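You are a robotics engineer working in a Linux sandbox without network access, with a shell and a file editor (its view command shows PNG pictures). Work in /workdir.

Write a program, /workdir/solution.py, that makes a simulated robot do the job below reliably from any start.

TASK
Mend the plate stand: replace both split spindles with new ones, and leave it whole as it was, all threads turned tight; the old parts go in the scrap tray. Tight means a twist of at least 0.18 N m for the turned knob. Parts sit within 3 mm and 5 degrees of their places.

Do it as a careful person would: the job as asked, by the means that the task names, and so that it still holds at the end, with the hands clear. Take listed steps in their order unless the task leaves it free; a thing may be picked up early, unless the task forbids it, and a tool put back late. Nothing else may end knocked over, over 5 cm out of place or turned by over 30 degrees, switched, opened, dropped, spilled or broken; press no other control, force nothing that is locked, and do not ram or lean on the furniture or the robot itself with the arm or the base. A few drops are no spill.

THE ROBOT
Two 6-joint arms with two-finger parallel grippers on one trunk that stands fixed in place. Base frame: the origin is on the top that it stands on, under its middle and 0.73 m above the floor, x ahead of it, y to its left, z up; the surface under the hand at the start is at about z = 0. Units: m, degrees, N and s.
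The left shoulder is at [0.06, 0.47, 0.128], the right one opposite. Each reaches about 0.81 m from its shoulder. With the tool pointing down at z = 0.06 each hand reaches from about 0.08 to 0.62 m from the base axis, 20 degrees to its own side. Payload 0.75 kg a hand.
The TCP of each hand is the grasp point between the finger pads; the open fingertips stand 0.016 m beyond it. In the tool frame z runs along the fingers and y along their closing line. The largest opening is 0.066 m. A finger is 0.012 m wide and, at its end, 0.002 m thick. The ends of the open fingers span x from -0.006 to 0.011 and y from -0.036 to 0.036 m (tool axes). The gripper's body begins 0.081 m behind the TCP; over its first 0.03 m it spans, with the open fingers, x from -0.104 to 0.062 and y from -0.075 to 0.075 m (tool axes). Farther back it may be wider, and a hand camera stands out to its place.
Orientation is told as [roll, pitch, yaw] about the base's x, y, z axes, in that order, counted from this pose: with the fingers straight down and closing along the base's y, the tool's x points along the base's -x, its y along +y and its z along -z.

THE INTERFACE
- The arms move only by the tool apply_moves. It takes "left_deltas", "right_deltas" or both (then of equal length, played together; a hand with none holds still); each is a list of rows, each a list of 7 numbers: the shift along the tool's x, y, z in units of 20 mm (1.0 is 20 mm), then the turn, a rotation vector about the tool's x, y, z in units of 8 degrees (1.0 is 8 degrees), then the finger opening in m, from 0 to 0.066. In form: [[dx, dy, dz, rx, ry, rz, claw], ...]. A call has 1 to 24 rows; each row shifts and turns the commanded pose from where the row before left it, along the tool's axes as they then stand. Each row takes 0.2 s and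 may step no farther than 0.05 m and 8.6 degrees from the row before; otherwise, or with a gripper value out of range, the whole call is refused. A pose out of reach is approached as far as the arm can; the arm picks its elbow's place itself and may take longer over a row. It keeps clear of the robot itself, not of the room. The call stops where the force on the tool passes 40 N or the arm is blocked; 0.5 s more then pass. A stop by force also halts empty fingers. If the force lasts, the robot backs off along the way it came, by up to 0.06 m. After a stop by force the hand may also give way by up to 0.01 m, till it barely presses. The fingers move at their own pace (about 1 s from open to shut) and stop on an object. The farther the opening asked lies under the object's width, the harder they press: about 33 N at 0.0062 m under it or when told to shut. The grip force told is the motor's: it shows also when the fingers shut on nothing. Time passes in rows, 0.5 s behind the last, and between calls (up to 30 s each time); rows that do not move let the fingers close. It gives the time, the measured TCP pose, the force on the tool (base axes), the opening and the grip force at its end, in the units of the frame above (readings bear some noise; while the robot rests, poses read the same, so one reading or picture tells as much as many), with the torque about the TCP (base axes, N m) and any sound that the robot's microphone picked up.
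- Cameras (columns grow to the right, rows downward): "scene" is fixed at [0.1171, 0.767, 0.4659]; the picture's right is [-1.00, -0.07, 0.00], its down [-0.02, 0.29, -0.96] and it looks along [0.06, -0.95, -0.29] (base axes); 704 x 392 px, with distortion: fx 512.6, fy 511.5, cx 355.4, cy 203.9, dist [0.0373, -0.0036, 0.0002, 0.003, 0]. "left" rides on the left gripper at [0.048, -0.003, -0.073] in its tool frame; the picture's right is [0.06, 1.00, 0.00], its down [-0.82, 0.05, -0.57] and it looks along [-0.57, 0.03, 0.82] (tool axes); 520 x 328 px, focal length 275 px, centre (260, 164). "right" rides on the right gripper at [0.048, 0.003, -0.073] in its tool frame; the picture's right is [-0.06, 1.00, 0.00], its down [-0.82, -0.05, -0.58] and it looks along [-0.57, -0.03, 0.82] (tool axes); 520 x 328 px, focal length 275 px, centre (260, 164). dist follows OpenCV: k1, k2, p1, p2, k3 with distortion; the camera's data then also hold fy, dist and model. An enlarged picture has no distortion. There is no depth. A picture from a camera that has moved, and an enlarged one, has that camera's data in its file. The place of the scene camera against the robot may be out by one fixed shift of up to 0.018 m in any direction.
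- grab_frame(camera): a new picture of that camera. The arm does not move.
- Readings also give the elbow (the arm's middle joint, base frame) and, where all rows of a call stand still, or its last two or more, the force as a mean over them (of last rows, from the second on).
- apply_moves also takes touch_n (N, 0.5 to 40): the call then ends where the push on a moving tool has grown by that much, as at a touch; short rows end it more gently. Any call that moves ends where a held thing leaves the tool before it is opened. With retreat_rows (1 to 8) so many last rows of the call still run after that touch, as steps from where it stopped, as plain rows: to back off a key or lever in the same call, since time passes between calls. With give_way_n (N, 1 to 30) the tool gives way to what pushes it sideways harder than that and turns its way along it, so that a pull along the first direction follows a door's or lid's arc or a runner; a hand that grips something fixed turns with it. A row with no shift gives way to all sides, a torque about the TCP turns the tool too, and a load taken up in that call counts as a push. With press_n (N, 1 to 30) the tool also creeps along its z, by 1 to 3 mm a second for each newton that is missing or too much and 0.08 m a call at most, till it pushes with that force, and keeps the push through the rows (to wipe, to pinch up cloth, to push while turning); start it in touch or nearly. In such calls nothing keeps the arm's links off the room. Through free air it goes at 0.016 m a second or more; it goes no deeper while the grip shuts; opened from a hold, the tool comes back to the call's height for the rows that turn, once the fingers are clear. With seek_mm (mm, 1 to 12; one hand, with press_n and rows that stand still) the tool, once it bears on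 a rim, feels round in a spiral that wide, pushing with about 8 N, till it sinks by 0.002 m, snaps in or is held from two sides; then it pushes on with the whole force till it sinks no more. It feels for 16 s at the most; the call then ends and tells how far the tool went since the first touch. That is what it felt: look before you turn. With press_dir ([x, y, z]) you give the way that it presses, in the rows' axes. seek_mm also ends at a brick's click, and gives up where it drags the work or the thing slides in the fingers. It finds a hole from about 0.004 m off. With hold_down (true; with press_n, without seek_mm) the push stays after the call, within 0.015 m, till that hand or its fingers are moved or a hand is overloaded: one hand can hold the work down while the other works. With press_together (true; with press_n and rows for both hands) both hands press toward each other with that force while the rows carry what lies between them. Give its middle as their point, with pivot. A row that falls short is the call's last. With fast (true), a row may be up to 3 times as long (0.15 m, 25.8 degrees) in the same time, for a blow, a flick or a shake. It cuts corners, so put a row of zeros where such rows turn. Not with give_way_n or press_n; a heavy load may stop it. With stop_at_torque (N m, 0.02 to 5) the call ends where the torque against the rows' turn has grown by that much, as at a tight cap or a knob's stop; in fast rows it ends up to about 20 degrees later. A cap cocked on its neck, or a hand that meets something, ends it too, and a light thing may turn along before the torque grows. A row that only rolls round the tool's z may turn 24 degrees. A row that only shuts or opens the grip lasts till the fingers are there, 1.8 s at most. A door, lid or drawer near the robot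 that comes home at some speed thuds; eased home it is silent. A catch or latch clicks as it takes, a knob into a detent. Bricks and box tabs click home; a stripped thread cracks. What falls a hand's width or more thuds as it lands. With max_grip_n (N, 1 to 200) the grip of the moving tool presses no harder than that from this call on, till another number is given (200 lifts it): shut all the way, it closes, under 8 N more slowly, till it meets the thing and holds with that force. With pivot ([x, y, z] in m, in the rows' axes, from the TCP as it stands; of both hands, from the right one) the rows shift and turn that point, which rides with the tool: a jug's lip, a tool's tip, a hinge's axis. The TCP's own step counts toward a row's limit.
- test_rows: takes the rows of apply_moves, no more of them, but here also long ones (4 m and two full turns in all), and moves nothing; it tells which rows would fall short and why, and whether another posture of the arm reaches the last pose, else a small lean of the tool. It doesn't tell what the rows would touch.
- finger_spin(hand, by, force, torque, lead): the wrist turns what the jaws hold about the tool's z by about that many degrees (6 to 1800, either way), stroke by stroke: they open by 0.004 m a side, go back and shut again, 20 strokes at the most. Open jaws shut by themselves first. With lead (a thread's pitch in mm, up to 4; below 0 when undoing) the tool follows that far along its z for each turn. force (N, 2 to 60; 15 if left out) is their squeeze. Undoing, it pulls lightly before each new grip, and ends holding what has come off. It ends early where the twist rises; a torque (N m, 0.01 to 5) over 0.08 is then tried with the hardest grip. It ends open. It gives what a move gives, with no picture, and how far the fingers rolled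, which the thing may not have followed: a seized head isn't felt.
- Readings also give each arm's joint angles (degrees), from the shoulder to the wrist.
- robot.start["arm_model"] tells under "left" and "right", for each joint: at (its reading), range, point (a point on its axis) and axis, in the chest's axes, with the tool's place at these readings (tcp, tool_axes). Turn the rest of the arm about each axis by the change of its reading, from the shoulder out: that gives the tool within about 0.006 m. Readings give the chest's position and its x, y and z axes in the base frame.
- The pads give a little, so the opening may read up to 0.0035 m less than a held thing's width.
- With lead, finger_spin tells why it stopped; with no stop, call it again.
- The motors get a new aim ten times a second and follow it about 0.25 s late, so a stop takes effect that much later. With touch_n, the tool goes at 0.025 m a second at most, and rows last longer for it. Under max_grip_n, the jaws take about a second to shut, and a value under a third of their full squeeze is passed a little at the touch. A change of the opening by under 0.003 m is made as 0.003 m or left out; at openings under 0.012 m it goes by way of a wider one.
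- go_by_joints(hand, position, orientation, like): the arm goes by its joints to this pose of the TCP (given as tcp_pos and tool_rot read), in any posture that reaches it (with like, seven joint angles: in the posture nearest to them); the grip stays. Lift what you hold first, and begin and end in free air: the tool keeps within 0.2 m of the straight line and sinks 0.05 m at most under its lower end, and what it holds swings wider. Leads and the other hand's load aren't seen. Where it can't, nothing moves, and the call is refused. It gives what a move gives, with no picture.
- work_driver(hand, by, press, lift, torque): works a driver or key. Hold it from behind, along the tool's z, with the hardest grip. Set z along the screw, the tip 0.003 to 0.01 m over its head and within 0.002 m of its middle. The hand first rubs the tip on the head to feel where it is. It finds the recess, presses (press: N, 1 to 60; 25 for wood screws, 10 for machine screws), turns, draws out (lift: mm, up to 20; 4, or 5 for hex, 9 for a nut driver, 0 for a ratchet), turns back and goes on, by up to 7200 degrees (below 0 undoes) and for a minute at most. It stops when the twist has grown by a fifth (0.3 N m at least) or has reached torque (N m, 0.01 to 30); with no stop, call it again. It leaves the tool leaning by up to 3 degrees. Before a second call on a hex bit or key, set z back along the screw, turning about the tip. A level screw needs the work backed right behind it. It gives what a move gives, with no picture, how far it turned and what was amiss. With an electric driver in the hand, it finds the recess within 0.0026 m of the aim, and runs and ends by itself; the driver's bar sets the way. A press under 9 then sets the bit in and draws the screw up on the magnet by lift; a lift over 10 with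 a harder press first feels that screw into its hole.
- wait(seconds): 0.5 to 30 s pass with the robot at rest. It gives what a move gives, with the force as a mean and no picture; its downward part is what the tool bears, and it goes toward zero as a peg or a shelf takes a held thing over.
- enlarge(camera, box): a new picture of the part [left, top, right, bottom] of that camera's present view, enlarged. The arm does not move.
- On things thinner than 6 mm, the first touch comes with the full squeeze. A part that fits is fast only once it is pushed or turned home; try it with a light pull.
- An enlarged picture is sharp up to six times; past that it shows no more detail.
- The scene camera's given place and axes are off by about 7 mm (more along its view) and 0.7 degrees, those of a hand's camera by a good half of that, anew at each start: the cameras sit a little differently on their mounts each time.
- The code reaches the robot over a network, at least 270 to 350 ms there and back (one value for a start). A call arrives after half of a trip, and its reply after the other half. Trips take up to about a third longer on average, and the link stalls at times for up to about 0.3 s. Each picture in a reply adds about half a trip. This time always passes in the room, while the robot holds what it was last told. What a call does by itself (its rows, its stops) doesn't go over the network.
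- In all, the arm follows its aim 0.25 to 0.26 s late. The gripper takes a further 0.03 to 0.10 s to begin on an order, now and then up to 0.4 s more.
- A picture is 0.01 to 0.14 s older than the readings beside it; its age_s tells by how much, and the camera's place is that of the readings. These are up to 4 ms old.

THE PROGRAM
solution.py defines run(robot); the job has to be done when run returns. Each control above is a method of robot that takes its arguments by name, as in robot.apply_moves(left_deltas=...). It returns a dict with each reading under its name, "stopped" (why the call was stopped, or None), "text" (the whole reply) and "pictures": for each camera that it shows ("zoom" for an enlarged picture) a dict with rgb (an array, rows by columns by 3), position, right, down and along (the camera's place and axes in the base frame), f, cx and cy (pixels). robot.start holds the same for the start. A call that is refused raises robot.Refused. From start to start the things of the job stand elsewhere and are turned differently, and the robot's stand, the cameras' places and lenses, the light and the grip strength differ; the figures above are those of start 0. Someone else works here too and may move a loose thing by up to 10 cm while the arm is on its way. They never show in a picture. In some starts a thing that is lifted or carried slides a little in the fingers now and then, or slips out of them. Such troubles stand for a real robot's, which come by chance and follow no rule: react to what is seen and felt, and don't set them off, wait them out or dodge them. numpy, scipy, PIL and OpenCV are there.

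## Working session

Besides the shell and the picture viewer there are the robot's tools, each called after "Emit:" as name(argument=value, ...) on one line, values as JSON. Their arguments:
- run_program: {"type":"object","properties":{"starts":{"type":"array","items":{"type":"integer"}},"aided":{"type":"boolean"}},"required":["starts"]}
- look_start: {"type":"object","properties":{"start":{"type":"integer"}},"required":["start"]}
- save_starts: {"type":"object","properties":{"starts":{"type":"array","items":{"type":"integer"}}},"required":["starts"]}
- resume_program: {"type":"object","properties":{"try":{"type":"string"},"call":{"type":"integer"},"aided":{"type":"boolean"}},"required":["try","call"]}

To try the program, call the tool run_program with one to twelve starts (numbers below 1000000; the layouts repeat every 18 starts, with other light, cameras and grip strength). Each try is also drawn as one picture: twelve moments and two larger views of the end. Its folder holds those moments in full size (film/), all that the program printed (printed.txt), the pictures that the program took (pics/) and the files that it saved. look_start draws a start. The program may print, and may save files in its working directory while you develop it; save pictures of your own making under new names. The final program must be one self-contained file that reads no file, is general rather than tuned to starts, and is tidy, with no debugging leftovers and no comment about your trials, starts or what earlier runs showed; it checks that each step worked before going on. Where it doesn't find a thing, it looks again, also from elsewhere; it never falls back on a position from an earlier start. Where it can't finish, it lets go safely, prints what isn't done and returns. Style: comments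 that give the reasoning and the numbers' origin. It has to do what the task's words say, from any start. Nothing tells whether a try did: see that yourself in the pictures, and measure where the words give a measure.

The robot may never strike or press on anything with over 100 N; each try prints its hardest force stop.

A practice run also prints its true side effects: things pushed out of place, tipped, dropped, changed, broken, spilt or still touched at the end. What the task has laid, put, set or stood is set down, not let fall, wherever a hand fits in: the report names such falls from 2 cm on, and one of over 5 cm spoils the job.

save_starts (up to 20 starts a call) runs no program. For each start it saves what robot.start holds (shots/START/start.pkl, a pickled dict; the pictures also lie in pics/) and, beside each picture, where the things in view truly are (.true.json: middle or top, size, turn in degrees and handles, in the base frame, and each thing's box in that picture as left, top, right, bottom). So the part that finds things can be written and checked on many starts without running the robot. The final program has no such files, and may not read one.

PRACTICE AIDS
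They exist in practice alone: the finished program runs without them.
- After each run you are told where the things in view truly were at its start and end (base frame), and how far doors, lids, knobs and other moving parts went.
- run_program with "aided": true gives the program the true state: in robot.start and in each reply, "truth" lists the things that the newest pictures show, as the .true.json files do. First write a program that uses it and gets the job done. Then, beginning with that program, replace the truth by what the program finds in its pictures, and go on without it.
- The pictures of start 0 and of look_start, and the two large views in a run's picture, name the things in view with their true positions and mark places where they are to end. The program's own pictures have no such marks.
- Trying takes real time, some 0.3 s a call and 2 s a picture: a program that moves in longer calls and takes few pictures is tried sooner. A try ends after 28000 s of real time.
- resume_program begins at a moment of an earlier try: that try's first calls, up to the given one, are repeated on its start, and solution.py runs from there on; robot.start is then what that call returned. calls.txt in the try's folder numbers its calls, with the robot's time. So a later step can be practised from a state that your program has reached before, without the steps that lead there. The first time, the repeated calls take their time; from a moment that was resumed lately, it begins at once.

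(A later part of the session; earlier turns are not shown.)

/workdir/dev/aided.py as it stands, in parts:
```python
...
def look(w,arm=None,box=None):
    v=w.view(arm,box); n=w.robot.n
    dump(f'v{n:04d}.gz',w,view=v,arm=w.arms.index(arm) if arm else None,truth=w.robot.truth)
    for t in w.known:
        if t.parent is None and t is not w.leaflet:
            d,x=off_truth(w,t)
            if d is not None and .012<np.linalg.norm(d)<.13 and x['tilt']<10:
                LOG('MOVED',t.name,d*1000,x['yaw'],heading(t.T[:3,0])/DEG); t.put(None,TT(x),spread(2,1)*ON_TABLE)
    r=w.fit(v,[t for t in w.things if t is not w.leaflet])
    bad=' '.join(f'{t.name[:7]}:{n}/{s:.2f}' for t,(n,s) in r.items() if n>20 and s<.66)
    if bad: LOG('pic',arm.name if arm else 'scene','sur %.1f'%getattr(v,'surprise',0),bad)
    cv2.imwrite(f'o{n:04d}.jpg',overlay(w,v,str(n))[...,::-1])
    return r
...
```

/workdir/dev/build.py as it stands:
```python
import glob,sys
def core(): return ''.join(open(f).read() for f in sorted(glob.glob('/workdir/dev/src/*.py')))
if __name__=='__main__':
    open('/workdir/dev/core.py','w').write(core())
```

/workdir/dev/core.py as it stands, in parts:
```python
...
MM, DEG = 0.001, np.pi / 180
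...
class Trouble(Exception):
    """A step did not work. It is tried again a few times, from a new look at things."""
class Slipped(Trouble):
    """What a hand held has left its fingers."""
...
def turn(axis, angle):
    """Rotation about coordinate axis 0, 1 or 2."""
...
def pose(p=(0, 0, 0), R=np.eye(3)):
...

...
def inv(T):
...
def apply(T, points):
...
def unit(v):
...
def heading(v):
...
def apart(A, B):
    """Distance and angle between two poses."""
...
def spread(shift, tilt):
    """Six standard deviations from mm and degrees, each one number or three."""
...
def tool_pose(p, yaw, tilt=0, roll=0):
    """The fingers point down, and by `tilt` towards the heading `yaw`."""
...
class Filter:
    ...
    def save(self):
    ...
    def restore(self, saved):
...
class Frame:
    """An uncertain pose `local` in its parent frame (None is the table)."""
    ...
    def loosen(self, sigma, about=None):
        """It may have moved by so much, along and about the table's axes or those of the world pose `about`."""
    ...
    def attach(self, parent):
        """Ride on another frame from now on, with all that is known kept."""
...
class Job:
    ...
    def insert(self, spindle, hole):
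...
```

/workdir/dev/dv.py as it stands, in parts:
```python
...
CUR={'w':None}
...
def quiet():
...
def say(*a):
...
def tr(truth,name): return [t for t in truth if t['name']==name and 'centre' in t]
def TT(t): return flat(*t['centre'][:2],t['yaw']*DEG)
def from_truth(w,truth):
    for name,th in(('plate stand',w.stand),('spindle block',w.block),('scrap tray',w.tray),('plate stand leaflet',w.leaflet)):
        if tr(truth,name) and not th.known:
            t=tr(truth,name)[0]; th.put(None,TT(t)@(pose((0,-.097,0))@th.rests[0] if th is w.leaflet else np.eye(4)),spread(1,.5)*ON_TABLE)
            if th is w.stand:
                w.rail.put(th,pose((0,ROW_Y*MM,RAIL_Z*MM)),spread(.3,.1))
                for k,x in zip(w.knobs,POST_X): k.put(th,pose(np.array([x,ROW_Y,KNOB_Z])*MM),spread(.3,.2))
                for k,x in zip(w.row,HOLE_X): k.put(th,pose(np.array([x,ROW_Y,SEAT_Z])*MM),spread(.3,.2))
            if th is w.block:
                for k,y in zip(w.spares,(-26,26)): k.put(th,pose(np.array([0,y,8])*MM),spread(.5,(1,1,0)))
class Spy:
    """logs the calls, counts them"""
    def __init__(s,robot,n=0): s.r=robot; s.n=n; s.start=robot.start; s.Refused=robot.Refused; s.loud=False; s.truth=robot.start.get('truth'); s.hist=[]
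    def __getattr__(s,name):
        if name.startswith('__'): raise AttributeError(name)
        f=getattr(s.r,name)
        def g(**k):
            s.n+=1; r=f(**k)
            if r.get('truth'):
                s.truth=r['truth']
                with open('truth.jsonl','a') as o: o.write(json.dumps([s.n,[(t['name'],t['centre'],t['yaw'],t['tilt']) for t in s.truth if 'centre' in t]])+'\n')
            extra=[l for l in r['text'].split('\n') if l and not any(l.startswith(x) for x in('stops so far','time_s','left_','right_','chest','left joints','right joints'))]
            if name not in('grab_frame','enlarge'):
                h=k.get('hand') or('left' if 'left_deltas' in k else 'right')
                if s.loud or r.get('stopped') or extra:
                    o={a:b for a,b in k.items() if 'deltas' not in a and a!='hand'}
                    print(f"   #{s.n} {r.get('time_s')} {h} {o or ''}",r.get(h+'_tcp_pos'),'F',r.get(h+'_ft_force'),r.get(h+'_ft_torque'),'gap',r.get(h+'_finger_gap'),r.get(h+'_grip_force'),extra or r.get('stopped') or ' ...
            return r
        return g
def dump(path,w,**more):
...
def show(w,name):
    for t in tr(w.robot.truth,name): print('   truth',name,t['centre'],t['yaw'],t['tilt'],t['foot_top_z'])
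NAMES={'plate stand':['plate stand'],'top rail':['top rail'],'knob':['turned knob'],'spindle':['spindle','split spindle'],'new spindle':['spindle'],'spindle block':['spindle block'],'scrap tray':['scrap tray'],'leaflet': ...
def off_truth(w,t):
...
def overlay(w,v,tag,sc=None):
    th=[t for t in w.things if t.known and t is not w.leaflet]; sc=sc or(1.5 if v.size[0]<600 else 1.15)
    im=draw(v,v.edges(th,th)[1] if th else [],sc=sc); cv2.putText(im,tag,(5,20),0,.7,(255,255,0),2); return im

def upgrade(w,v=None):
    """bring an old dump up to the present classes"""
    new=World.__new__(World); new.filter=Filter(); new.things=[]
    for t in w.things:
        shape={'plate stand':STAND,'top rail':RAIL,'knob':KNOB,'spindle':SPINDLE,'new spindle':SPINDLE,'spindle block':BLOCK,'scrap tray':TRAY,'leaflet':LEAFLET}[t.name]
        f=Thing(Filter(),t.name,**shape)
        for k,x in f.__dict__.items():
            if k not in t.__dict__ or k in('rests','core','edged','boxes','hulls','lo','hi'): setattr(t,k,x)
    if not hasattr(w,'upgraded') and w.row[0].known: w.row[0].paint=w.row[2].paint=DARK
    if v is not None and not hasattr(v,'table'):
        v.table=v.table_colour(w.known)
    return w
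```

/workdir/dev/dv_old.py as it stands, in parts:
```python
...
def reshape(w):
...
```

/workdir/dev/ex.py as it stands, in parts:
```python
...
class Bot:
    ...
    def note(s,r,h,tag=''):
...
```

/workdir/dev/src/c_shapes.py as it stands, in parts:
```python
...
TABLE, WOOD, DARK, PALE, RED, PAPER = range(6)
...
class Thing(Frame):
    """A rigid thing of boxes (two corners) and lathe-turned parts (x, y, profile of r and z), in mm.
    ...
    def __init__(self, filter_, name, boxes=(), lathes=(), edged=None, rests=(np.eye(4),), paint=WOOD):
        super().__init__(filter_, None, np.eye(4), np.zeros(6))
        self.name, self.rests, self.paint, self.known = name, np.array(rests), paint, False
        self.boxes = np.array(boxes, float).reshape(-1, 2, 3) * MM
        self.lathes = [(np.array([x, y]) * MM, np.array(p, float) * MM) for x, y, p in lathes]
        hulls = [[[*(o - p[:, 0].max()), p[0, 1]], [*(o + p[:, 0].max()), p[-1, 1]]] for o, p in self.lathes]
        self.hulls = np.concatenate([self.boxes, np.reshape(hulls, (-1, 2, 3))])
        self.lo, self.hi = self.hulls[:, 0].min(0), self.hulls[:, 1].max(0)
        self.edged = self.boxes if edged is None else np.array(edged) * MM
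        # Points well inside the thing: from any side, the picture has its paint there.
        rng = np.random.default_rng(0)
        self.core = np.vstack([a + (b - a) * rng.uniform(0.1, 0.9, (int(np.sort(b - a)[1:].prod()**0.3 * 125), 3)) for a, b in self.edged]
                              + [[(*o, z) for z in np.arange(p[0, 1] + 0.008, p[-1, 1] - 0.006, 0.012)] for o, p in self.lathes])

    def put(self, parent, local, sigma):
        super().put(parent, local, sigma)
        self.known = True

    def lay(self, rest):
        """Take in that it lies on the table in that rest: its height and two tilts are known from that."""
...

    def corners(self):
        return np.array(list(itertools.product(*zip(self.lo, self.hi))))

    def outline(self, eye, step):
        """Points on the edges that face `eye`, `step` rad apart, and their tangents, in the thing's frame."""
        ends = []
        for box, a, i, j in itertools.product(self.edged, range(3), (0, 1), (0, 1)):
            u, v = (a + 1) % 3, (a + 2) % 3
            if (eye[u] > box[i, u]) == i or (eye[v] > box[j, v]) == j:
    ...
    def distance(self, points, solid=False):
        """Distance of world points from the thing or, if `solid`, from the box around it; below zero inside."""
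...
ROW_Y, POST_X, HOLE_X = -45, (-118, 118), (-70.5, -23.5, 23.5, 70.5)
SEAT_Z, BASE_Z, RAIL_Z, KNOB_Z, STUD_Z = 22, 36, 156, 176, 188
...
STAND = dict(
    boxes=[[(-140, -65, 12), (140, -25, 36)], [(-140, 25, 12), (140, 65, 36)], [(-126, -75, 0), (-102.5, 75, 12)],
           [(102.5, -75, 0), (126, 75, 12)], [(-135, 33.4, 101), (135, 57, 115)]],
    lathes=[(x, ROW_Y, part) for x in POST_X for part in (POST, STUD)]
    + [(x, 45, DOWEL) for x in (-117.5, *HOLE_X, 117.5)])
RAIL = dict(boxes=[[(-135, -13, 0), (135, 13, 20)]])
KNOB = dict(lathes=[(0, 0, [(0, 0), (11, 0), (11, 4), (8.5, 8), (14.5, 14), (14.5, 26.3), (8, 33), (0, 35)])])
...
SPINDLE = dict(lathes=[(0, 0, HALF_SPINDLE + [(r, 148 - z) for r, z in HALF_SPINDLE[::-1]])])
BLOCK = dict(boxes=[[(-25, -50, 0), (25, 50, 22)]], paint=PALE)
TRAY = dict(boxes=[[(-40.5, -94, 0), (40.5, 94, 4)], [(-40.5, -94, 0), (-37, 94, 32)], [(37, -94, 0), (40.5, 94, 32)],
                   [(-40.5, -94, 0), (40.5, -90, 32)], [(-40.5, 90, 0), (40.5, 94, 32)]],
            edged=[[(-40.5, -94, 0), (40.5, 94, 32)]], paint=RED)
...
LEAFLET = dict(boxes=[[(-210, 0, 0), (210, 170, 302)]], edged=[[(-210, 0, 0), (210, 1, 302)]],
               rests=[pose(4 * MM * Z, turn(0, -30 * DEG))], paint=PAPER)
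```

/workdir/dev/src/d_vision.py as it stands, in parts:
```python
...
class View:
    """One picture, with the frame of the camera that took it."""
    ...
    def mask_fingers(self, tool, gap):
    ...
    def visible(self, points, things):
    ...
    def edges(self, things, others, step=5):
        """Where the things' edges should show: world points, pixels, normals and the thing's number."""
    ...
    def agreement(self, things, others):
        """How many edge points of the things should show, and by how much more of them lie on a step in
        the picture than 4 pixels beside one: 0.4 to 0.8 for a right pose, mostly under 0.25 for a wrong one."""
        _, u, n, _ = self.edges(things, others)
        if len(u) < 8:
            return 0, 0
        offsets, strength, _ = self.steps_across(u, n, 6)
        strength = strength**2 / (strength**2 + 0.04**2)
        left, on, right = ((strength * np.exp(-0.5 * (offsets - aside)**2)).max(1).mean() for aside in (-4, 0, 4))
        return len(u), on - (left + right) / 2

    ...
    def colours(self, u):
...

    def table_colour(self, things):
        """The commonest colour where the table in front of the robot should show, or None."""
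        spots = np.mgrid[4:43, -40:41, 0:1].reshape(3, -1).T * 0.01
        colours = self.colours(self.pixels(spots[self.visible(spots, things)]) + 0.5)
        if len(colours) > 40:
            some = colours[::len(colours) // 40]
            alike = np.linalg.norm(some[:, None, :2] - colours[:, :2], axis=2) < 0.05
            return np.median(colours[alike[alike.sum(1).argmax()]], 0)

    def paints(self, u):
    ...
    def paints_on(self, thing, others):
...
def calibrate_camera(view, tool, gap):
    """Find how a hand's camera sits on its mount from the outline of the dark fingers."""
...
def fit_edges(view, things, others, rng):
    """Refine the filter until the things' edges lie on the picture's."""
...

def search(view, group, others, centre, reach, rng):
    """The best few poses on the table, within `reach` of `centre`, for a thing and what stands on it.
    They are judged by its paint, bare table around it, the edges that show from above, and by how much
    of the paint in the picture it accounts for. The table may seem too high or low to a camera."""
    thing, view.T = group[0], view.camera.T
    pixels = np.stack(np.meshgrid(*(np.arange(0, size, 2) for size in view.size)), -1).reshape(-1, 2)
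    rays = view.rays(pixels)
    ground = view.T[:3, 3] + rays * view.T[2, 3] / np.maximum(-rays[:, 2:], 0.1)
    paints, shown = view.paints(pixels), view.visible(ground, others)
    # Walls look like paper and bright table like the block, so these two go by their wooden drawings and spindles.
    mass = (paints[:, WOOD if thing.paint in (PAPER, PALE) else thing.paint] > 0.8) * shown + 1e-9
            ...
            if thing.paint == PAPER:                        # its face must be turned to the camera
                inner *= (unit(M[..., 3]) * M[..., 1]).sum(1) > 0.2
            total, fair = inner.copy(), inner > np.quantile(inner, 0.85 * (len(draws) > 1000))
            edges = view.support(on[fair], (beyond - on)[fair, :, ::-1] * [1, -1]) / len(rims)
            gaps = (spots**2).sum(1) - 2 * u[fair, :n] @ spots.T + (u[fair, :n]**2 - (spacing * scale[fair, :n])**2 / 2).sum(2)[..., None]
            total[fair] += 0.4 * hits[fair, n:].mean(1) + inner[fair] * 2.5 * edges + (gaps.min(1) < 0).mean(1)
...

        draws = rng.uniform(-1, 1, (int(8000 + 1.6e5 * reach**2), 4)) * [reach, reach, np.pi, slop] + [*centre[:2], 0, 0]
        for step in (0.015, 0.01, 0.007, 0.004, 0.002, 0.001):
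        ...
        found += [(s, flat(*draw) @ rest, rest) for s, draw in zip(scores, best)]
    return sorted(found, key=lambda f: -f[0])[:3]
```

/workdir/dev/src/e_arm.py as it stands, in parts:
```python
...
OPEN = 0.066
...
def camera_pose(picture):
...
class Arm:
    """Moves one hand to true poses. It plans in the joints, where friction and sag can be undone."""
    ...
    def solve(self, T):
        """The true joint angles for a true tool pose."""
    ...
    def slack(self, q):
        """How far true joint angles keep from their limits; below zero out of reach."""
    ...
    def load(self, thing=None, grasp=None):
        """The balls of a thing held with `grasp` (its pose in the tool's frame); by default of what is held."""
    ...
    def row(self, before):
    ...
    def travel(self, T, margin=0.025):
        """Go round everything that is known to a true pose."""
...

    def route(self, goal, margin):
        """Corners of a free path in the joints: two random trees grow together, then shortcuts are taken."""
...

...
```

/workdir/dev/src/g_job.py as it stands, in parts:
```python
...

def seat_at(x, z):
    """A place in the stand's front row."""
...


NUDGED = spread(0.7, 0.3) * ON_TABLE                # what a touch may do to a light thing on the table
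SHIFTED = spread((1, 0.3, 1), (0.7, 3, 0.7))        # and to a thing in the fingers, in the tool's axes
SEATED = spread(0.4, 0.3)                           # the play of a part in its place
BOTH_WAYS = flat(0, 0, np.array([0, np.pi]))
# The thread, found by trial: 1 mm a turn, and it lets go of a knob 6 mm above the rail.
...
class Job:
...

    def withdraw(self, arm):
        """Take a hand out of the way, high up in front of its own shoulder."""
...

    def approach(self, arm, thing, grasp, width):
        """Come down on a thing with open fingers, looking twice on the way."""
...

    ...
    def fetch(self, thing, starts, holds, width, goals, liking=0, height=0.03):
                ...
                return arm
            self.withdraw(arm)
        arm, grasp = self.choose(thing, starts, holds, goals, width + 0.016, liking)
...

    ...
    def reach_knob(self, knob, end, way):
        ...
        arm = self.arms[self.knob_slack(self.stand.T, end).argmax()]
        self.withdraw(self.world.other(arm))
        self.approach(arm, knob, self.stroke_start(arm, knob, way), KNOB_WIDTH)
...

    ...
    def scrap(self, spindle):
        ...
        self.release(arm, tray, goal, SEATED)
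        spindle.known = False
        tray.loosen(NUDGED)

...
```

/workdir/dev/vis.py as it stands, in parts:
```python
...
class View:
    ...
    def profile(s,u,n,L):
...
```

View /workdir/pics/a.jpg

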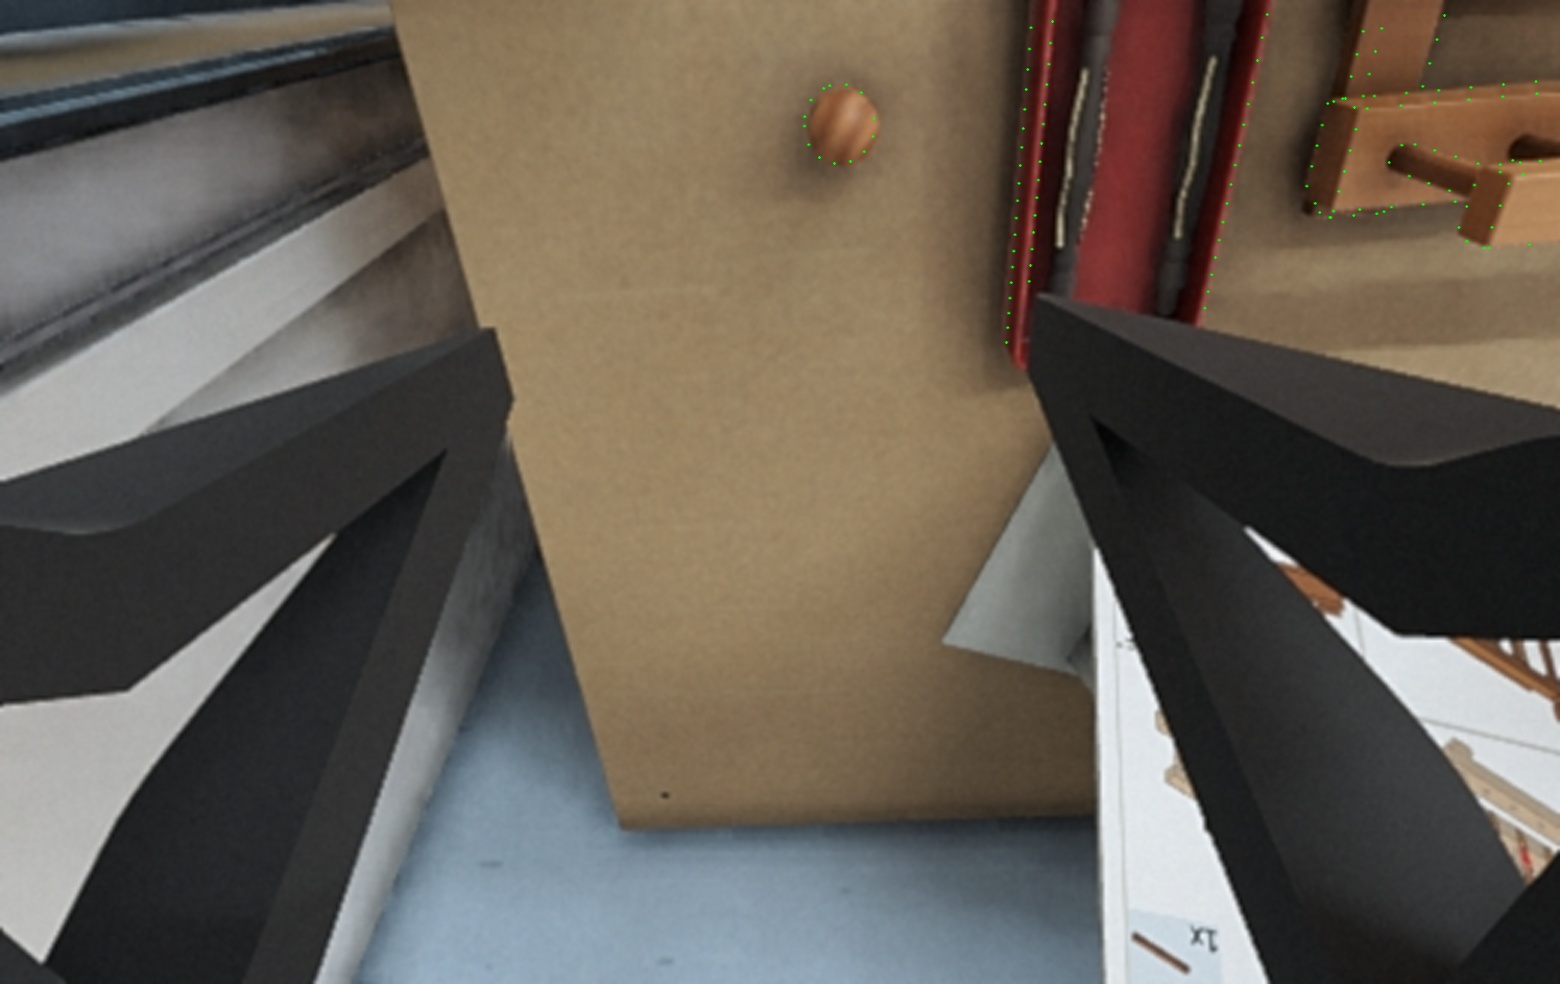

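```bash
cd /workdir/dev; export OPENBLAS_NUM_THREADS=1; python3 - <<'E'
p='src/c_shapes.py'; s=open(p).read()
s=s.replace('''        self.name, self.rests, self.paint, self.known = name, np.array(rests), paint, False
''','''        self.name, self.rests, self.paint = name, np.array(rests), paint
        self.placed = False             # whether there is a pose for it at all
        self.lost = None                # while its pose is in doubt: the centre, reach and swing of the search
''')
s=s.replace('''    def put(self, parent, local, sigma):
        super().put(parent, local, sigma)
        self.known = True

''','')
s=s.replace('''    def corners(self):
        return np.array(list(itertools.product(*zip(self.lo, self.hi))))
''','''    def corners(self):
        return np.array(list(itertools.product(*zip(self.lo, self.hi))))

    def marks(self):
        """Its boxes' corners and its axes' ends in the world: the same set for poses that look the same."""
        return apply(self.T, [p for box in self.boxes for p in itertools.product(*box.T)]
                     + [(*o, z) for o, profile in self.lathes for z in profile[[0, -1], 1]])
''')
open(p,'w').write(s)

p='src/d_vision.py'; s=open(p).read()
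s=s.replace('''        _, u, n, _ = self.edges(things, others)
        if len(u) < 8:''','''        _, u, n, _ = self.edges(things, others, step=3)
        if len(u) < 8:''')
s=s.replace('''def search(view, group, others, centre, reach, rng):
    """The best few poses on the table, within `reach` of `centre`, for a thing and what stands on it.
''','''def search(view, group, others, centre, reach, swing, rng):
    """The best few poses on the table for a thing and what stands on it, each with the way it rests:
    within `reach` of `centre` (x, y, yaw) and turned from that by no more than `swing`.
''')
s=s.replace("* [reach, reach, np.pi, slop] + [*centre[:2], 0, 0]","* [reach, reach, swing, slop] + [*centre, 0]")
s=s.replace("    return sorted(found, key=lambda f: -f[0])[:3]","    return [f[1:] for f in sorted(found, key=lambda f: -f[0])[:3]]")
open(p,'w').write(s)

p='src/e_arm.py'; s=open(p).read()
s=s.replace('''    def route(self, goal, margin):''','''    def withdraw(self):
        """Take the hand out of the way, high up in front of its own shoulder."""
        side = np.sign(self.shoulder[1, 3])
        places = np.array([tool_pose((x, side * y, 0.34), 0) for x in (0.22, 0.3) for y in (0.4, 0.46)])
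        if min(apart(self.T, T)[0] for T in places) > 0.04:
            self.travel(places[np.minimum(self.room(places, OPEN, self.load()).min(1), 0.06).argmax()])

    def route(self, goal, margin):''')
open(p,'w').write(s)

p='src/g_job.py'; s=open(p).read()
a=s.index('    def withdraw(self, arm):'); b=s.index('    def approach')
s=s[:a]+s[b:]
s=s.replace('self.withdraw(arm)','arm.withdraw()').replace('self.withdraw(self.world.other(arm))','self.world.other(arm).withdraw()')
a=s.index('def seat_at'); b=s.index('NUDGED =')
s=s[:a]+s[b:]
a=s.index('NUDGED ='); b=s.index('BOTH_WAYS =')
s=s[:a]+s[b:]
s=s.replace('spindle.known = False','spindle.placed = False')
open(p,'w').write(s)
E
cat > src/f_world.py <<'E'


# ---------------------------------------------------------------- the world

ON_TABLE = np.array([1, 1, 0, 0, 0, 1])             # a thing that stands on the table can only slide and turn
NUDGED = spread(0.7, 0.3) * ON_TABLE                # what a touch may do to a light thing on the table
SHIFTED = spread((1, 0.3, 1), (0.7, 3, 0.7))        # and to a thing in the fingers, in the tool's axes
SEATED = spread(0.4, 0.3)                           # the play of a part in its place
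GOOD, POOR = 0.4, 0.24                              # scores that bear a pose out, and that speak against it


def seat_at(x, z):
    """A place in the stand's front row."""
    return pose(np.array([x, ROW_Y, z]) * MM)


class World:
    """The robot, its cameras and the things."""

    def __init__(self, robot):
        self.robot, self.filter, self.rng = robot, Filter(), np.random.default_rng(0)
        self.arms = [Arm(self, name) for name in ("left", "right")]
        self.scene = Frame(self.filter, None, camera_pose(robot.start["pictures"]["scene"]), spread(10, 1))
        self.things, self.tables = [], {}
        self.floor = 0.27               # until the tall things have been found, all below their tops counts as taken
        self.stand = self.add("plate stand", STAND)
        self.rail = self.add("top rail", RAIL, self.stand, seat_at(0, RAIL_Z))
        self.knobs = [self.add("knob", KNOB, self.stand, seat_at(x, KNOB_Z)) for x in POST_X]
        self.row = [self.add("old spindle", SPINDLE, self.stand, seat_at(x, SEAT_Z)) for x in HOLE_X]
        self.tray, self.block = self.add("scrap tray", TRAY), self.add("spindle block", BLOCK)
        self.spares = [self.add("new spindle", SPINDLE, self.block, pose(np.array(p) * MM)) for p in SPARE_PLACES]
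        self.leaflet = self.add("leaflet", LEAFLET)
        self.tally = np.zeros((len(self.row), 2))       # dark and sound wood seen on each spindle of the row
        # The robot's own fixtures as balls: the arms' pedestals, and a pole that leans back from the origin.
        self.fixtures = np.array([(0.06, y, z, 0.11 - z / 4) for y in (-0.47, 0.47) for z in (0, 0.06, 0.12)]
                                 + [(0, 0, 0.01, 0.045)] + [(-0.35 * z, 0, z, 0.025) for z in np.arange(0.03, 0.7, 0.03)])

    def add(self, name, shape, parent=None, place=None):
        thing = Thing(self.filter, name, **shape)
        self.things.append(thing)
        if parent:
            thing.put(parent, place, SEATED)
            thing.placed = True
        else:
            thing.lost = (0.25, 0, 0), 0.52, np.pi      # anywhere that the arms can get to
        return thing

    @property
    def loose(self):
        """The things that stand on the table or are in a hand."""
        return [t for t in self.things if not isinstance(t.parent, Thing)]

    @property
    def known(self):
        return [t for thing in self.loose if thing.placed for t in self.riders(thing)]

    def riders(self, thing):
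        """The thing and all that stands on it."""
        return [thing] + [t for t in self.things if t.parent is thing and t.placed]

    def other(self, arm):
        return self.arms[1 - self.arms.index(arm)]

    def read(self, reply):
        for arm in self.arms:
            arm.read(reply)

    def check_grips(self):
        for arm in self.arms:
            if arm.held and arm.gap < 0.004:
                thing, arm.held = arm.held, None
                thing.attach(None)
                thing.placed = False
                self.lose(thing, 0.25)
                raise Slipped(f"the {thing.name} slipped out of the {arm.name} hand")

    def lose(self, thing, reach=0.15):
        """Somebody may have moved it by 0.1 m. It is taken to be turned by less than a quarter turn."""
        thing.lost = thing.lost or ((*thing.p[:2], heading(thing.T[:3, 0])), reach, np.pi / 2)

    def clearance(self, arm, q, gap, load=(), ignore=()):
        """The room around each of the arm's balls at the true joint angles `q`."""
        balls = arm.balls(q, gap, load)
        points, radii = balls[..., :3], balls[..., 3]
        room = points[..., 2] - self.floor * (np.linalg.norm(points - arm.base.p, axis=-1) > 0.25)
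        low, high = points.reshape(-1, 3).min(0) - 0.15, points.reshape(-1, 3).max(0) + 0.15
        for thing in self.known:
            if thing is not arm.held and thing not in ignore:
                corners = apply(thing.T, thing.corners())
                near = ((points > corners.min(0) - 0.1) & (points < corners.max(0) + 0.1)).all(-1)
                room[near] = np.minimum(room[near], thing.distance(points[near]))
        other = self.other(arm)
        obstacles = np.vstack([self.fixtures, other.balls(other.q_true, other.gap) + [0, 0, 0, 0.015]])
        for ball in obstacles[((obstacles[:, :3] > low) & (obstacles[:, :3] < high)).all(1)]:
            room = np.minimum(room, np.linalg.norm(points - ball[:3], axis=-1) - ball[3])
        return room - radii

    # ---- looking

    def view(self, arm=None, box=None, picture=None):
        """A picture from an arm's camera or the scene camera, enlarged if a box is given."""
        name = arm.name if arm else "scene"
        if picture is None:
            for each in self.arms:
                each.rest()
        if picture is None and box is None:
            picture = self.robot.grab_frame(camera=name)["pictures"][name]
        elif picture is None:
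            picture = self.robot.enlarge(camera=name, box=[int(b) for b in box])["pictures"]["zoom"]
        view = View(picture, arm.camera if arm else self.scene)
        view.balls = np.vstack([self.fixtures] + [a.balls(a.q_true, a.gap) for a in self.arms if a is not arm])
        if arm:
            view.mask_fingers(arm.T, arm.gap)
        view.table = self.tables[name] = view.table_colour(self.known, self.tables.get(name))
        return view

    def fit(self, view, things):
        if things:
            fit_edges(view, [t for thing in things for t in self.riders(thing)], self.known, self.rng)

    def judge(self, view, thing):
        """How well the picture bears out a thing's pose; NaN if too little of it should show."""
        count, score = view.agreement(self.riders(thing), self.known)
        whole = view.visible(apply(thing.T, thing.core), set(self.known) - {thing}).mean() > 0.7
        if count < (20 if whole else 45):
            return np.nan
        return score * count / (count + 5) * (1.4 if thing is self.tray else 1)     # its edges are rounded

    def examine(self, view):
        """Refine all that is known from a picture. What doesn't show where it should is left out of that,
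        and other poses are tried for it."""
        for thing in (self.tray, self.leaflet):         # their shapes are too rough to bear on the cameras
            thing.loosen(NUDGED)
        before, trusted = self.filter.save(), [t for t in self.loose if not t.lost]
        self.fit(view, trusted)
        doubtful = [t for t in self.loose if t.lost or self.judge(view, t) < GOOD]
        if set(doubtful) & set(trusted):
            self.filter.restore(before)
            self.fit(view, [t for t in trusted if t not in doubtful])
        for thing in doubtful:
            self.reconsider(view, thing)
        for counts, spindle in zip(self.tally, self.row):
            if spindle.parent is self.stand and not self.stand.lost and view.table is not None:
                counts += view.paints_on(spindle, self.known)[:, [DARK, WOOD]].sum(0)

    def trials(self, view, thing):
        """Fit a thing from several guesses. Gives a score and the filter's state for each."""
        before, placed, results = self.filter.save(), thing.placed, []
        others = [t for t in self.known if t not in self.riders(thing)]

        def attempt(bonus):
            self.fit(view, [thing])
            score = self.judge(view, thing)
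            if bonus == 0:                              # a pose from the search must have the paint too
                paints = np.concatenate([view.paints_on(t, others)[:, t.paint] for t in self.riders(thing)])
                score *= min(1, paints.sum() / (0.65 * len(paints) + 0.5))
            if score == score:
                results.append((score + bonus, score, self.filter.save()))
            self.filter.restore(before)

        thing.placed = True
        if placed:
            attempt(0.02 if thing.lost else 0.08)
            for times in (2, 5):
                if thing.parent:
                    thing.loosen(times * SHIFTED, thing.parent.T)
                else:
                    thing.loosen(times * spread(2, 1) * ON_TABLE)
                attempt(0.02)
        if not thing.parent and view.table is not None and (thing.lost or max(results, default=[1])[0] < GOOD + 0.08):
            area = thing.lost or ((*thing.p[:2], heading(thing.T[:3, 0])), 0.15, np.pi / 2)
            for T, rest in search(view, self.riders(thing), others, *area, self.rng):
                thing.put(view.camera, inv(view.camera.T) @ T, spread(5, 3))
                thing.attach(None)
                thing.lay(rest)
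                attempt(0)
        thing.placed = placed
        return [result[1:] for result in sorted(results, key=lambda r: -r[0])]

    def reconsider(self, view, thing):
        """Take the best of the trials. A new place on the table counts once a second picture bears it
        out; till then it is kept apart from all else that is known."""
        before, marks = self.filter.save(), thing.marks()
        trials = self.trials(view, thing)
        if not trials:
            return
        score, state = trials[0]
        self.filter.restore(state)
        T, jump = thing.T, np.linalg.norm(thing.marks()[:, None] - marks, axis=2).min(1).max()
        same = thing.parent or thing.placed and jump < (0.07 if thing.lost else 0.02)
        LOG('reconsider', thing.name, bool(thing.lost), np.array([t[0] for t in trials]), jump)
        if same and score > (GOOD if thing.lost and not thing.parent else POOR):
            thing.lost = None
            return
        self.filter.restore(before)
        if score > GOOD or np.isfinite(self.judge(view, thing)):
            self.lose(thing)
        if score > GOOD:
            thing.put(None, T, spread(15, 4) * ON_TABLE)
            thing.placed = True

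    def look(self, arm=None, *needed, box=None):
        """Take a picture in. The `needed` things, or what they stand on, must turn out to be in place."""
        self.examine(self.view(arm, box))
        for thing in needed:
            if thing.lost or isinstance(thing.parent, Thing) and thing.parent.lost:
                raise Trouble(f"the {thing.name} is not where it was")

    def vantages(self, arm, targets, distance, elevation, count):
        """Free tool poses from which the arm's camera faces one of the targets, within the given ranges
        of distance (m) and elevation (degrees). Each comes with an empty view from there."""
        n, rng, other = 12000, self.rng, self.other(arm)
        bearing = turn(2, rng.uniform(-np.pi, np.pi, n)) @ turn(1, -rng.uniform(*elevation, n) * DEG)
        # The target goes about 15 degrees above the picture's middle, where the fingers leave most free.
        R = (bearing @ turn(1, -np.pi / 2) @ turn(2, rng.uniform(-np.pi, np.pi, n))
             @ turn(1, rng.normal(0, 6 * DEG, n)) @ turn(0, rng.normal(-15 * DEG, 3 * DEG, n)))
        cameras = pose(rng.choice(targets, n) + bearing[..., 0] * rng.uniform(*distance, (n, 1)), R)
        tools = cameras @ inv(arm.camera.local)
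        # The room beside the table is not known, so the hand stays between the shoulders.
        free = np.flatnonzero((arm.slack(arm.solve(tools)) > 3 * DEG) & (abs(cameras[:, 1, 3]) < 0.46))[:10 * count]
        free = free[arm.room(tools[free], arm.grip, arm.load()).min(1) > 0.025][:count]
        view = View(dict(rgb=np.zeros((328, 520, 3), np.uint8), f=275, cx=260, cy=164), arm.camera)
        view.mask_fingers(arm.T, arm.grip)
        view.balls = np.vstack([self.fixtures, other.balls(other.q_true, other.gap)])
        for k in free:
            view.T = cameras[k]
            yield tools[k], view

    def overlook(self, arm, targets, farthest):
        """Look down on as many of the targets as will go into one picture, from above all that stands."""
        self.other(arm).withdraw()
        arm.rest(0 if arm.held else OPEN)
        known, top = self.known, []
        for T, view in self.vantages(arm, targets, (0.3, farthest), (45, 90), 250):
            near = np.linalg.norm(targets - view.T[:3, 3], axis=1) < farthest + 0.05
            top.append(((view.visible(targets, []) & near).mean() - (T[2, 3] < 0.26), T, view.T))
        if not top:
            raise Trouble(f"the {arm.name} hand finds no place to look from")
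        top = sorted(top, key=lambda o: -o[0])[:25]
        scores = []
        for score, T, view.T in top:
            scores.append(score + view.visible(targets, known).mean())
        arm.travel(top[np.argmax(scores)][1])
        view = self.view(arm)
        self.examine(view)
        return view

    def seek(self, least=0):
        """Look about, from one place after another, until nothing is lost."""
        spots = np.mgrid[-28:78:2, -52:53:2, 2:3].reshape(3, -1).T * 0.01
        unseen, hands = np.ones(len(spots)), [arm for arm in self.arms if not arm.held]
        for attempt in range(12):
            lost = [t for t in self.loose if t.lost and not t.parent]
            if attempt >= least and not lost:
                return
            targets = []
            for thing in lost:
                centre, reach, _ = thing.lost
                interest = unseen * np.exp(-((spots[:, :2] - centre[:2])**2).sum(1) / (0.6 * reach)**2)
                targets.append(self.rng.choice(spots, 25 if thing.placed else 60, p=interest / interest.sum()))
            for thing in [t for t in (*lost, self.stand) if t.placed]:      # the stand tells where the camera is
                around = self.rng.choice(thing.marks(), 80 if thing.lost else 30)
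                targets.append(around + unit(around - thing.middle) * 0.005)
            small = any(t in self.knobs for t in lost)
            view = self.overlook(hands[attempt % len(hands)], np.vstack(targets), 0.38 if small else 0.6)
            unseen[view.visible(spots, self.known)] *= 0.3
            if attempt % 4 == 0:
                self.look()

    def survey(self):
        """Find the things, and with them the errors of the arms and the cameras."""
        pictures = self.robot.start["pictures"]
        for arm in self.arms:
            calibrate_camera(self.view(arm, picture=pictures[arm.name]), arm.tool, arm.gap)
        self.examine(self.view(picture=pictures["scene"]))
        self.seek(least=4)
        for thing in (self.stand, self.block, self.tray):
            if thing.lost:
                raise Trouble(f"the {thing.name} was not found")
        self.floor = 0
E
python3 - <<'E'
p='/workdir/dev/src/c_shapes.py'; s=open(p).read()
s=s.replace("BLOCK = dict(boxes=[[(-25, -50, 0), (25, 50, 22)]], paint=PALE)\n","BLOCK = dict(boxes=[[(-25, -50, 0), (25, 50, 22)]], paint=PALE)\nSPARE_PLACES = (0, -26, 8), (0, 26, 8)\n")
open(p,'w').write(s)
p='/workdir/dev/src/d_vision.py'; s=open(p).read()
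s=s.replace('''    def table_colour(self, things):
        """The commonest colour where the table in front of the robot should show, or None."""''','''    def table_colour(self, things, otherwise):
        """The commonest colour where the table in front of the robot should show."""''')
s=s.replace('''        if len(colours) > 40:
            some = colours[::len(colours) // 40]
            alike = np.linalg.norm(some[:, None, :2] - colours[:, :2], axis=2) < 0.05
            return np.median(colours[alike[alike.sum(1).argmax()]], 0)
''','''        if len(colours) < 80:
            return otherwise
        some = colours[::len(colours) // 40]
        alike = np.linalg.norm(some[:, None, :2] - colours[:, :2], axis=2) < 0.05
        return np.median(colours[alike[alike.sum(1).argmax()]], 0)
''')
open(p,'w').write(s)
E
python3 build.py; grep -n "known" src/g_job.py
```

```text
68:                      + [other.distance(grid, solid=True) for other in world.known
158:                score = 2 * view.visible(points, world.known).mean() + abs(sight @ arm.T[:3, 1]) - distance - 0.5 * abs(sight[2])
```

```bash
cd /workdir/dev; export OPENBLAS_NUM_THREADS=1; python3 - <<'E'
p='/workdir/dev/src/f_world.py'; s=open(p).read()
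s=s.replace("[t for t in self.loose if not t.lost]\n        self.fit(view, trusted)\n        doubtful = [t for t in self.loose if t.lost or self.judge(view, t) < GOOD]","[t for t in self.loose if t.placed and not t.lost]\n        self.fit(view, trusted)\n        doubtful = [t for t in self.loose if t.lost or t.placed and self.judge(view, t) < GOOD]")
open(p,'w').write(s)
p='dv.py'; s=open(p).read()
a=s.index('def from_truth'); b=s.index('class Spy')
s=s[:a]+'''def from_truth(w,truth):
    for name,th in(('plate stand',w.stand),('spindle block',w.block),('scrap tray',w.tray),('plate stand leaflet',w.leaflet)):
        if tr(truth,name) and not th.placed:
            t=tr(truth,name)[0]; th.put(None,TT(t)@(pose((0,-.097,0))@th.rests[0] if th is w.leaflet else np.eye(4)),spread(1,.5)*ON_TABLE); th.placed=True; th.lost=None
'''+s[b:]
s=s.replace("'spindle':['spindle','split spindle']","'old spindle':['spindle','split spindle']")
s=s.replace("th=[t for t in w.things if t.known and t is not w.leaflet]; sc=","th=w.known; sc=")
a=s.index('def upgrade')
s=s[:a]+'''def upgrade(w,v=None):
    """bring an old dump up to the present classes"""
    for t in w.things:
        if t.name=='spindle': t.name='old spindle'
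        shape={'plate stand':STAND,'top rail':RAIL,'knob':KNOB,'old spindle':SPINDLE,'new spindle':SPINDLE,'spindle block':BLOCK,'scrap tray':TRAY,'leaflet':LEAFLET}[t.name]
        f=Thing(Filter(),t.name,**shape)
        if 'known' in t.__dict__: t.placed=t.__dict__.pop('known'); t.lost=None
        for k,x in f.__dict__.items():
            if k not in t.__dict__ or k in('rests','core','edged','boxes','hulls','lo','hi'): setattr(t,k,x)
    if not hasattr(w,'tally'):
        w.tally=np.zeros((4,2)); w.tables={}
        w.row[0].paint=w.row[2].paint=DARK
    if v is not None and not hasattr(v,'table'):
        v.table=v.table_colour(w.known,None)
    return w
'''
open(p,'w').write(s)
E
cat > live.py <<'E'
from dv import *
_examine=World.examine
def examine(w,v):
    n=w.robot.n; t0=time.process_time()
    dump(f'v{n:04d}.gz',w,view=v,truth=w.robot.truth)
    _examine(w,v)
    cv2.imwrite(f'o{n:04d}.jpg',overlay(w,v,str(n))[...,::-1])
World.examine=examine
def report(w):
    out=[]
    for t in w.loose:
        name=NAMES[t.name][0]; c=[x for x in w.robot.alltruth.get(name,[])]
        if not t.placed: out.append(f'{t.name}: none'); continue
        if not c: out.append(f'{t.name}: no truth'); continue
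        p=apply(t.T,(t.lo+t.hi)/2) if t is not w.leaflet else apply(t.T@inv(t.rests[0]),(0,.097,0))
        x=min(c,key=lambda x:np.linalg.norm(p[:2]-x['centre'][:2]))
        sym=1 if t in(w.stand,w.leaflet) else 2; dy=((sym*(heading(t.T[:3,0])/DEG-x['yaw'])+180)%360-180)/sym
        out.append(f"{t.name[-6:]}{'?' if t.lost else ''} {np.linalg.norm(p[:2]-x['centre'][:2])*1000:.0f}/{dy:.0f}")
    return ' | '.join(out)
def start(robot):
    w=World(Spy(robot)); CUR['w']=w; return w
E
python3 - <<'E'
p='/workdir/dev/dv.py'; s=open(p).read()
s=s.replace("s.hist=[]\n","s.hist=[]; s.alltruth={}; s.note(); s.t=0\n    def note(s):\n        for n in {t['name'] for t in s.truth or []}: s.alltruth[n]=tr(s.truth,n)\n")
s=s.replace("                s.truth=r['truth']\n","                s.truth=r['truth']; s.note()\n")
s=s.replace("s.n+=1; r=f(**k)\n","s.n+=1; r=f(**k); s.t=r.get('time_s',s.t)\n")
open(p,'w').write(s)
E
python3 build.py; cat > ../solution.py <<'E'
import os; os.environ['OPENBLAS_NUM_THREADS']='1'
import sys; sys.path.insert(0,'/workdir/dev')
from live import *
def run(robot):
    quiet(); w=start(robot); t=time.process_time()
    try: w.survey()
    except Exception as e: traceback.print_exc(); say(repr(e))
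    say(w.robot.n,w.robot.t,round(time.process_time()-t),report(w),(w.tally[:,0]/(w.tally.sum(1)+1e-9)).round(2),w.tally.sum(1).round())
E
```

```text
(no output)
```

Emit:
run_program(starts=[200,201,203], aided=true)

```text
start 200: the program ran to its end; ended at 91 s after 22 calls; force stops 0; side effects: none; picture: runs/041_start200/film.png
truly, at the start (base frame, m): plate stand middle [0.256, -0.042, 0.094], turned -100.0 degrees; top rail middle [0.212, -0.034, 0.166], turned -100.0 degrees; spindle middle [0.001, 0.142, 0.082], turned -81.0 degrees; spindle middle [0.216, -0.011, 0.096], turned -100.0 degrees; spindle middle [0.052, 0.149, 0.082], turned 19.0 degrees; spindle middle [0.2, -0.104, 0.096], turned -100.0 degrees; turned knob middle [0.232, 0.082, 0.193], turned -100.0 degrees; turned knob middle [0.192, -0.151, 0.193], turned -100.0 degrees; split spindle middle [0.224, 0.035, 0.096], turned -100.0 degrees; split spindle middle [0.208, -0.057, 0.096], turned -100.0 degrees; scrap tray top [0.16, -0.255, 0.004], turned -90.0 degrees; plate stand leaflet middle [0.485, -0.08, 0.133], turned -88.0 degrees; scrap tray middle [0.16, -0.255, 0.015], turned -90.0 degrees; spindle block middle [0.027, 0.145, 0.011], turned -81.0 degrees
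truly, at the end (base frame, m): plate stand middle [0.256, -0.042, 0.094], turned -100.0 degrees; top rail middle [0.212, -0.034, 0.166], turned -100.0 degrees; spindle middle [0.001, 0.142, 0.082], turned -81.0 degrees; spindle middle [0.216, -0.011, 0.096], turned -100.0 degrees; spindle middle [0.052, 0.149, 0.082], turned 19.0 degrees; spindle middle [0.2, -0.104, 0.096], turned -100.0 degrees; turned knob middle [0.232, 0.082, 0.193], turned -100.0 degrees; turned knob middle [0.192, -0.151, 0.193], turned -100.0 degrees; split spindle middle [0.224, 0.035, 0.096], turned -100.0 degrees; split spindle middle [0.208, -0.057, 0.096], turned -100.0 degrees; scrap tray top [0.16, -0.255, 0.004], turned -90.0 degrees; scrap tray middle [0.16, -0.255, 0.015], turned -90.0 degrees; plate stand leaflet middle [0.485, -0.08, 0.133], turned -88.0 degrees
Trouble('the right arm is held up on its way')
22 90.7 34  stand 3/1 | p tray 3/0 |  block 3/-0 | eaflet 2/-0 [1.   0.01 0.94 0.01] [14. 14. 15. 15.]

start 201: the program ran to its end; ended at 103 s after 27 calls; force stops 0; side effects: none; picture: runs/041_start201/film.png
truly, at the start (base frame, m): plate stand middle [0.179, -0.099, 0.094], turned -86.0 degrees; top rail middle [0.134, -0.102, 0.166], turned -86.0 degrees; spindle middle [0.229, 0.129, 0.082], turned -77.0 degrees; spindle middle [0.133, -0.079, 0.096], turned -86.0 degrees; spindle middle [0.279, 0.14, 0.082], turned 23.0 degrees; spindle middle [0.139, -0.173, 0.096], turned -86.0 degrees; turned knob middle [0.126, 0.015, 0.193], turned -86.0 degrees; turned knob middle [0.143, -0.22, 0.193], turned -86.0 degrees; split spindle middle [0.129, -0.032, 0.096], turned -86.0 degrees; split spindle middle [0.136, -0.126, 0.096],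 turned -86.0 degrees; plate stand leaflet middle [0.478, -0.162, 0.133], turned -75.0 degrees; scrap tray middle [0.21, -0.305, 0.015], turned -90.0 degrees
truly, at the end (base frame, m): plate stand middle [0.179, -0.099, 0.094], turned -86.0 degrees; top rail middle [0.134, -0.102, 0.166], turned -86.0 degrees; spindle middle [0.229, 0.129, 0.082], turned -77.0 degrees; spindle middle [0.133, -0.079, 0.096], turned -86.0 degrees; spindle middle [0.279, 0.14, 0.082], turned 23.0 degrees; spindle middle [0.139, -0.173, 0.096], turned -86.0 degrees; turned knob middle [0.126, 0.015, 0.193], turned -86.0 degrees; turned knob middle [0.143, -0.22, 0.193], turned -86.0 degrees; split spindle middle [0.129, -0.032, 0.096], turned -86.0 degrees; split spindle middle [0.136, -0.126, 0.096], turned -86.0 degrees; scrap tray top [0.21, -0.305, 0.004], turned -90.0 degrees; scrap tray middle [0.21, -0.305, 0.015], turned -90.0 degrees; spindle block middle [0.254, 0.135, 0.011], turned -77.0 degrees; plate stand leaflet middle [0.478, -0.162, 0.133], turned -75.0 degrees
27 98.5 54  stand 8/-0 | p tray 7/-0 |  block 9/-0 | eaflet 8/-1 [0.92 0.   0.89 0.  ] [20. 22. 19. 23.]

start 203: the program ran to its end; ended at 79 s after 21 calls; force stops 0; side effects: none; picture: runs/041_start203/film.png
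truly, at the start (base frame, m): plate stand middle [0.266, 0.159, 0.094], turned 113.0 degrees; top rail middle [0.308, 0.177, 0.166], turned 113.0 degrees; spindle middle [0.151, -0.084, 0.082], turned 66.0 degrees; spindle middle [0.317, 0.155, 0.096], turned 113.0 degrees; spindle middle [0.103, -0.063, 0.082], turned 166.0 degrees; spindle middle [0.28, 0.241, 0.096], turned 113.0 degrees; turned knob middle [0.355, 0.068, 0.193], turned 113.0 degrees; turned knob middle [0.261, 0.285, 0.193], turned 113.0 degrees; split spindle middle [0.336, 0.112, 0.096], turned 113.0 degrees; split spindle middle [0.298, 0.198, 0.096], turned 113.0 degrees; scrap tray top [0.053, 0.198, 0.004], turned 4.0 degrees; scrap tray middle [0.053, 0.198, 0.015], turned 4.0 degrees
truly, at the end (base frame, m): plate stand middle [0.266, 0.159, 0.094], turned 113.0 degrees; top rail middle [0.308, 0.177, 0.166], turned 113.0 degrees; spindle middle [0.151, -0.084, 0.082], turned 66.0 degrees; spindle middle [0.317, 0.155, 0.096], turned 113.0 degrees; spindle middle [0.103, -0.063, 0.082], turned 166.0 degrees; spindle middle [0.28, 0.241, 0.096], turned 113.0 degrees; turned knob middle [0.355, 0.068, 0.193], turned 113.0 degrees; turned knob middle [0.261, 0.285, 0.193], turned 113.0 degrees; split spindle middle [0.336, 0.112, 0.096], turned 113.0 degrees; split spindle middle [0.298, 0.198, 0.096], turned 113.0 degrees; scrap tray top [0.053, 0.198, 0.004], turned 4.0 degrees; spindle block middle [0.127, -0.074, 0.011], turned 66.0 degrees
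21 78.8 40  stand 4/-0 | scrap tray: no truth |  block 2/-0 | leaflet: no truth [0.85 0.   0.87 0.  ] [14. 14. 14. 14.]
```

```bash
cd /workdir; cat runs/041_start200/log.txt | cut -c1-260; echo; cat runs/041_start201/log.txt | cut -c1-200; cd dev; python3 ov.py 041_start200 4 0.6
```

```text
#0 reconsider plate stand True [0.43 0.37 0.33] 0.21
#0 reconsider scrap tray True [0.34 0.23 0.15] 0.336
#0 reconsider spindle block True [0.5  0.48 0.34] 0.117
#0 reconsider leaflet True [0.13 0.08 0.03] 0.362
#6 reconsider plate stand True [0.64 0.64 0.64 0.64 0.42 0.38] 0.006
#6 reconsider scrap tray True [0.97 0.91 0.28] 0.289
#6 reconsider spindle block True [0.62 0.62 0.62 0.62 0.61 0.36] 0.017
#6 reconsider leaflet True [0.04 0.01 0.  ] 0.484
#7 reconsider scrap tray True [0.64 0.62 0.62 0.39 0.14 0.01] 0.01
#7 reconsider leaflet True [0.76 0.32 0.02] 0.574
#13 reconsider leaflet True [0.75 0.75 0.75 0.75 0.25 0.03] 0.004
   #20 87.8 right  [0.1826, -0.3107, 0.3176] F [12.4, -6.0, 3.6] [0.06, -0.05, 0.01] gap 0.066 0.1 ['the right upper arm leant on something, up to 46 N', 'hardest press of base, trunk or arm so far: 45 N', 'stopped in row 12 (right hand): the arm was blocked (
   #21 89.2 right  [0.1815, -0.309, 0.3164] F [-0.1, -2.7, -2.3] [0.07, -0.06, 0.01] gap 0.066 0.0 ['the right upper arm leant on something, up to 42 N', 'hardest press of base, trunk or arm so far: 45 N', 'stopped in row 2 (right hand): the arm was blocked (u
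   #22 90.7 right  [0.1814, -0.3068, 0.3164] F [1.7, 0.7, -0.1] [0.12, -0.02, 0.02] gap 0.066 0.2 ['the right upper arm leant on something, up to 43 N', 'hardest press of base, trunk or arm so far: 45 N', 'stopped in row 2 (right hand): the arm was blocked (up
Traceback (most recent call last):
  File "solution.py", line 6, in run
    try: w.survey()
         ~~~~~~~~^^
  File "/workdir/dev/core.py", line 1305, in survey
    self.seek(least=4)
    ~~~~~~~~~^^^^^^^^^
  File "/workdir/dev/core.py", line 1294, in seek
    view = self.overlook(hands[attempt % len(hands)], np.vstack(targets), 0.38 if small else 0.6)
  File "/workdir/dev/core.py", line 1272, in overlook
    arm.travel(top[np.argmax(scores)][1])
    ~~~~~~~~~~^^^^^^^^^^^^^^^^^^^^^^^^^^^
  File "/workdir/dev/core.py", line 980, in travel
    raise Trouble(f"the {self.name} arm is held up on its way")
core.Trouble: the right arm is held up on its way
Trouble('the right arm is held up on its way')
22 90.7 34  stand 3/1 | p tray 3/0 |  block 3/-0 | eaflet 2/-0 [1.   0.01 0.94 0.01] [14. 14. 15. 15.]

#0 reconsider plate stand True [0.38 0.35 0.16] 0.209
#0 reconsider scrap tray True [0.1  0.08 0.08] 0.204
#0 reconsider spindle block True [0.46 0.44 0.34] 0.313
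#0 reconsider leaflet True [0.29 0.11 0.1 ] 0.365
#5 reconsider plate stand True [0.44 0.25 0.21] 0.22
#5 reconsider scrap tray True [0.47 0.43] 0.38
#5 reconsider spindle block True [0.59 0.59 0.59 0.59 0.54 0.19] 0.025
#5 reconsider leaflet True [0.05 0.04 0.02] 0.353
#6 reconsider plate stand True [0.39 0.38 0.38 0.38 0.36 0.35] 0.013
#6 reconsider leaflet True [0.07 0.03 0.03] 0.317
#11 reconsider plate stand True [0.57 0.57 0.57 0.58 0.57 0.38] 0.015
#11 reconsider scrap tray True [0.81 0.78 0.77 0.78 0.74 0.44] 0.033
#11 reconsider leaflet True [0.1  0.07 0.05] 0.639
#16 reconsider leaflet True [0.16 0.13 0.02] 0.432
#21 reconsider leaflet True [0.63 0.53 0.53] 0.626
#26 reconsider leaflet True [0.67 0.67 0.67 0.67 0.33 0.19] 0.003
#27 reconsider plate stand False [0.38 0.37 0.36 0.37 0.22 0.03] 0.001
27 98.5 54  stand 8/-0 | p tray 7/-0 |  block 9/-0 | eaflet 8/-1 [0.92 0.   0.89 0.  ] [20. 22. 19. 23.]
5
```

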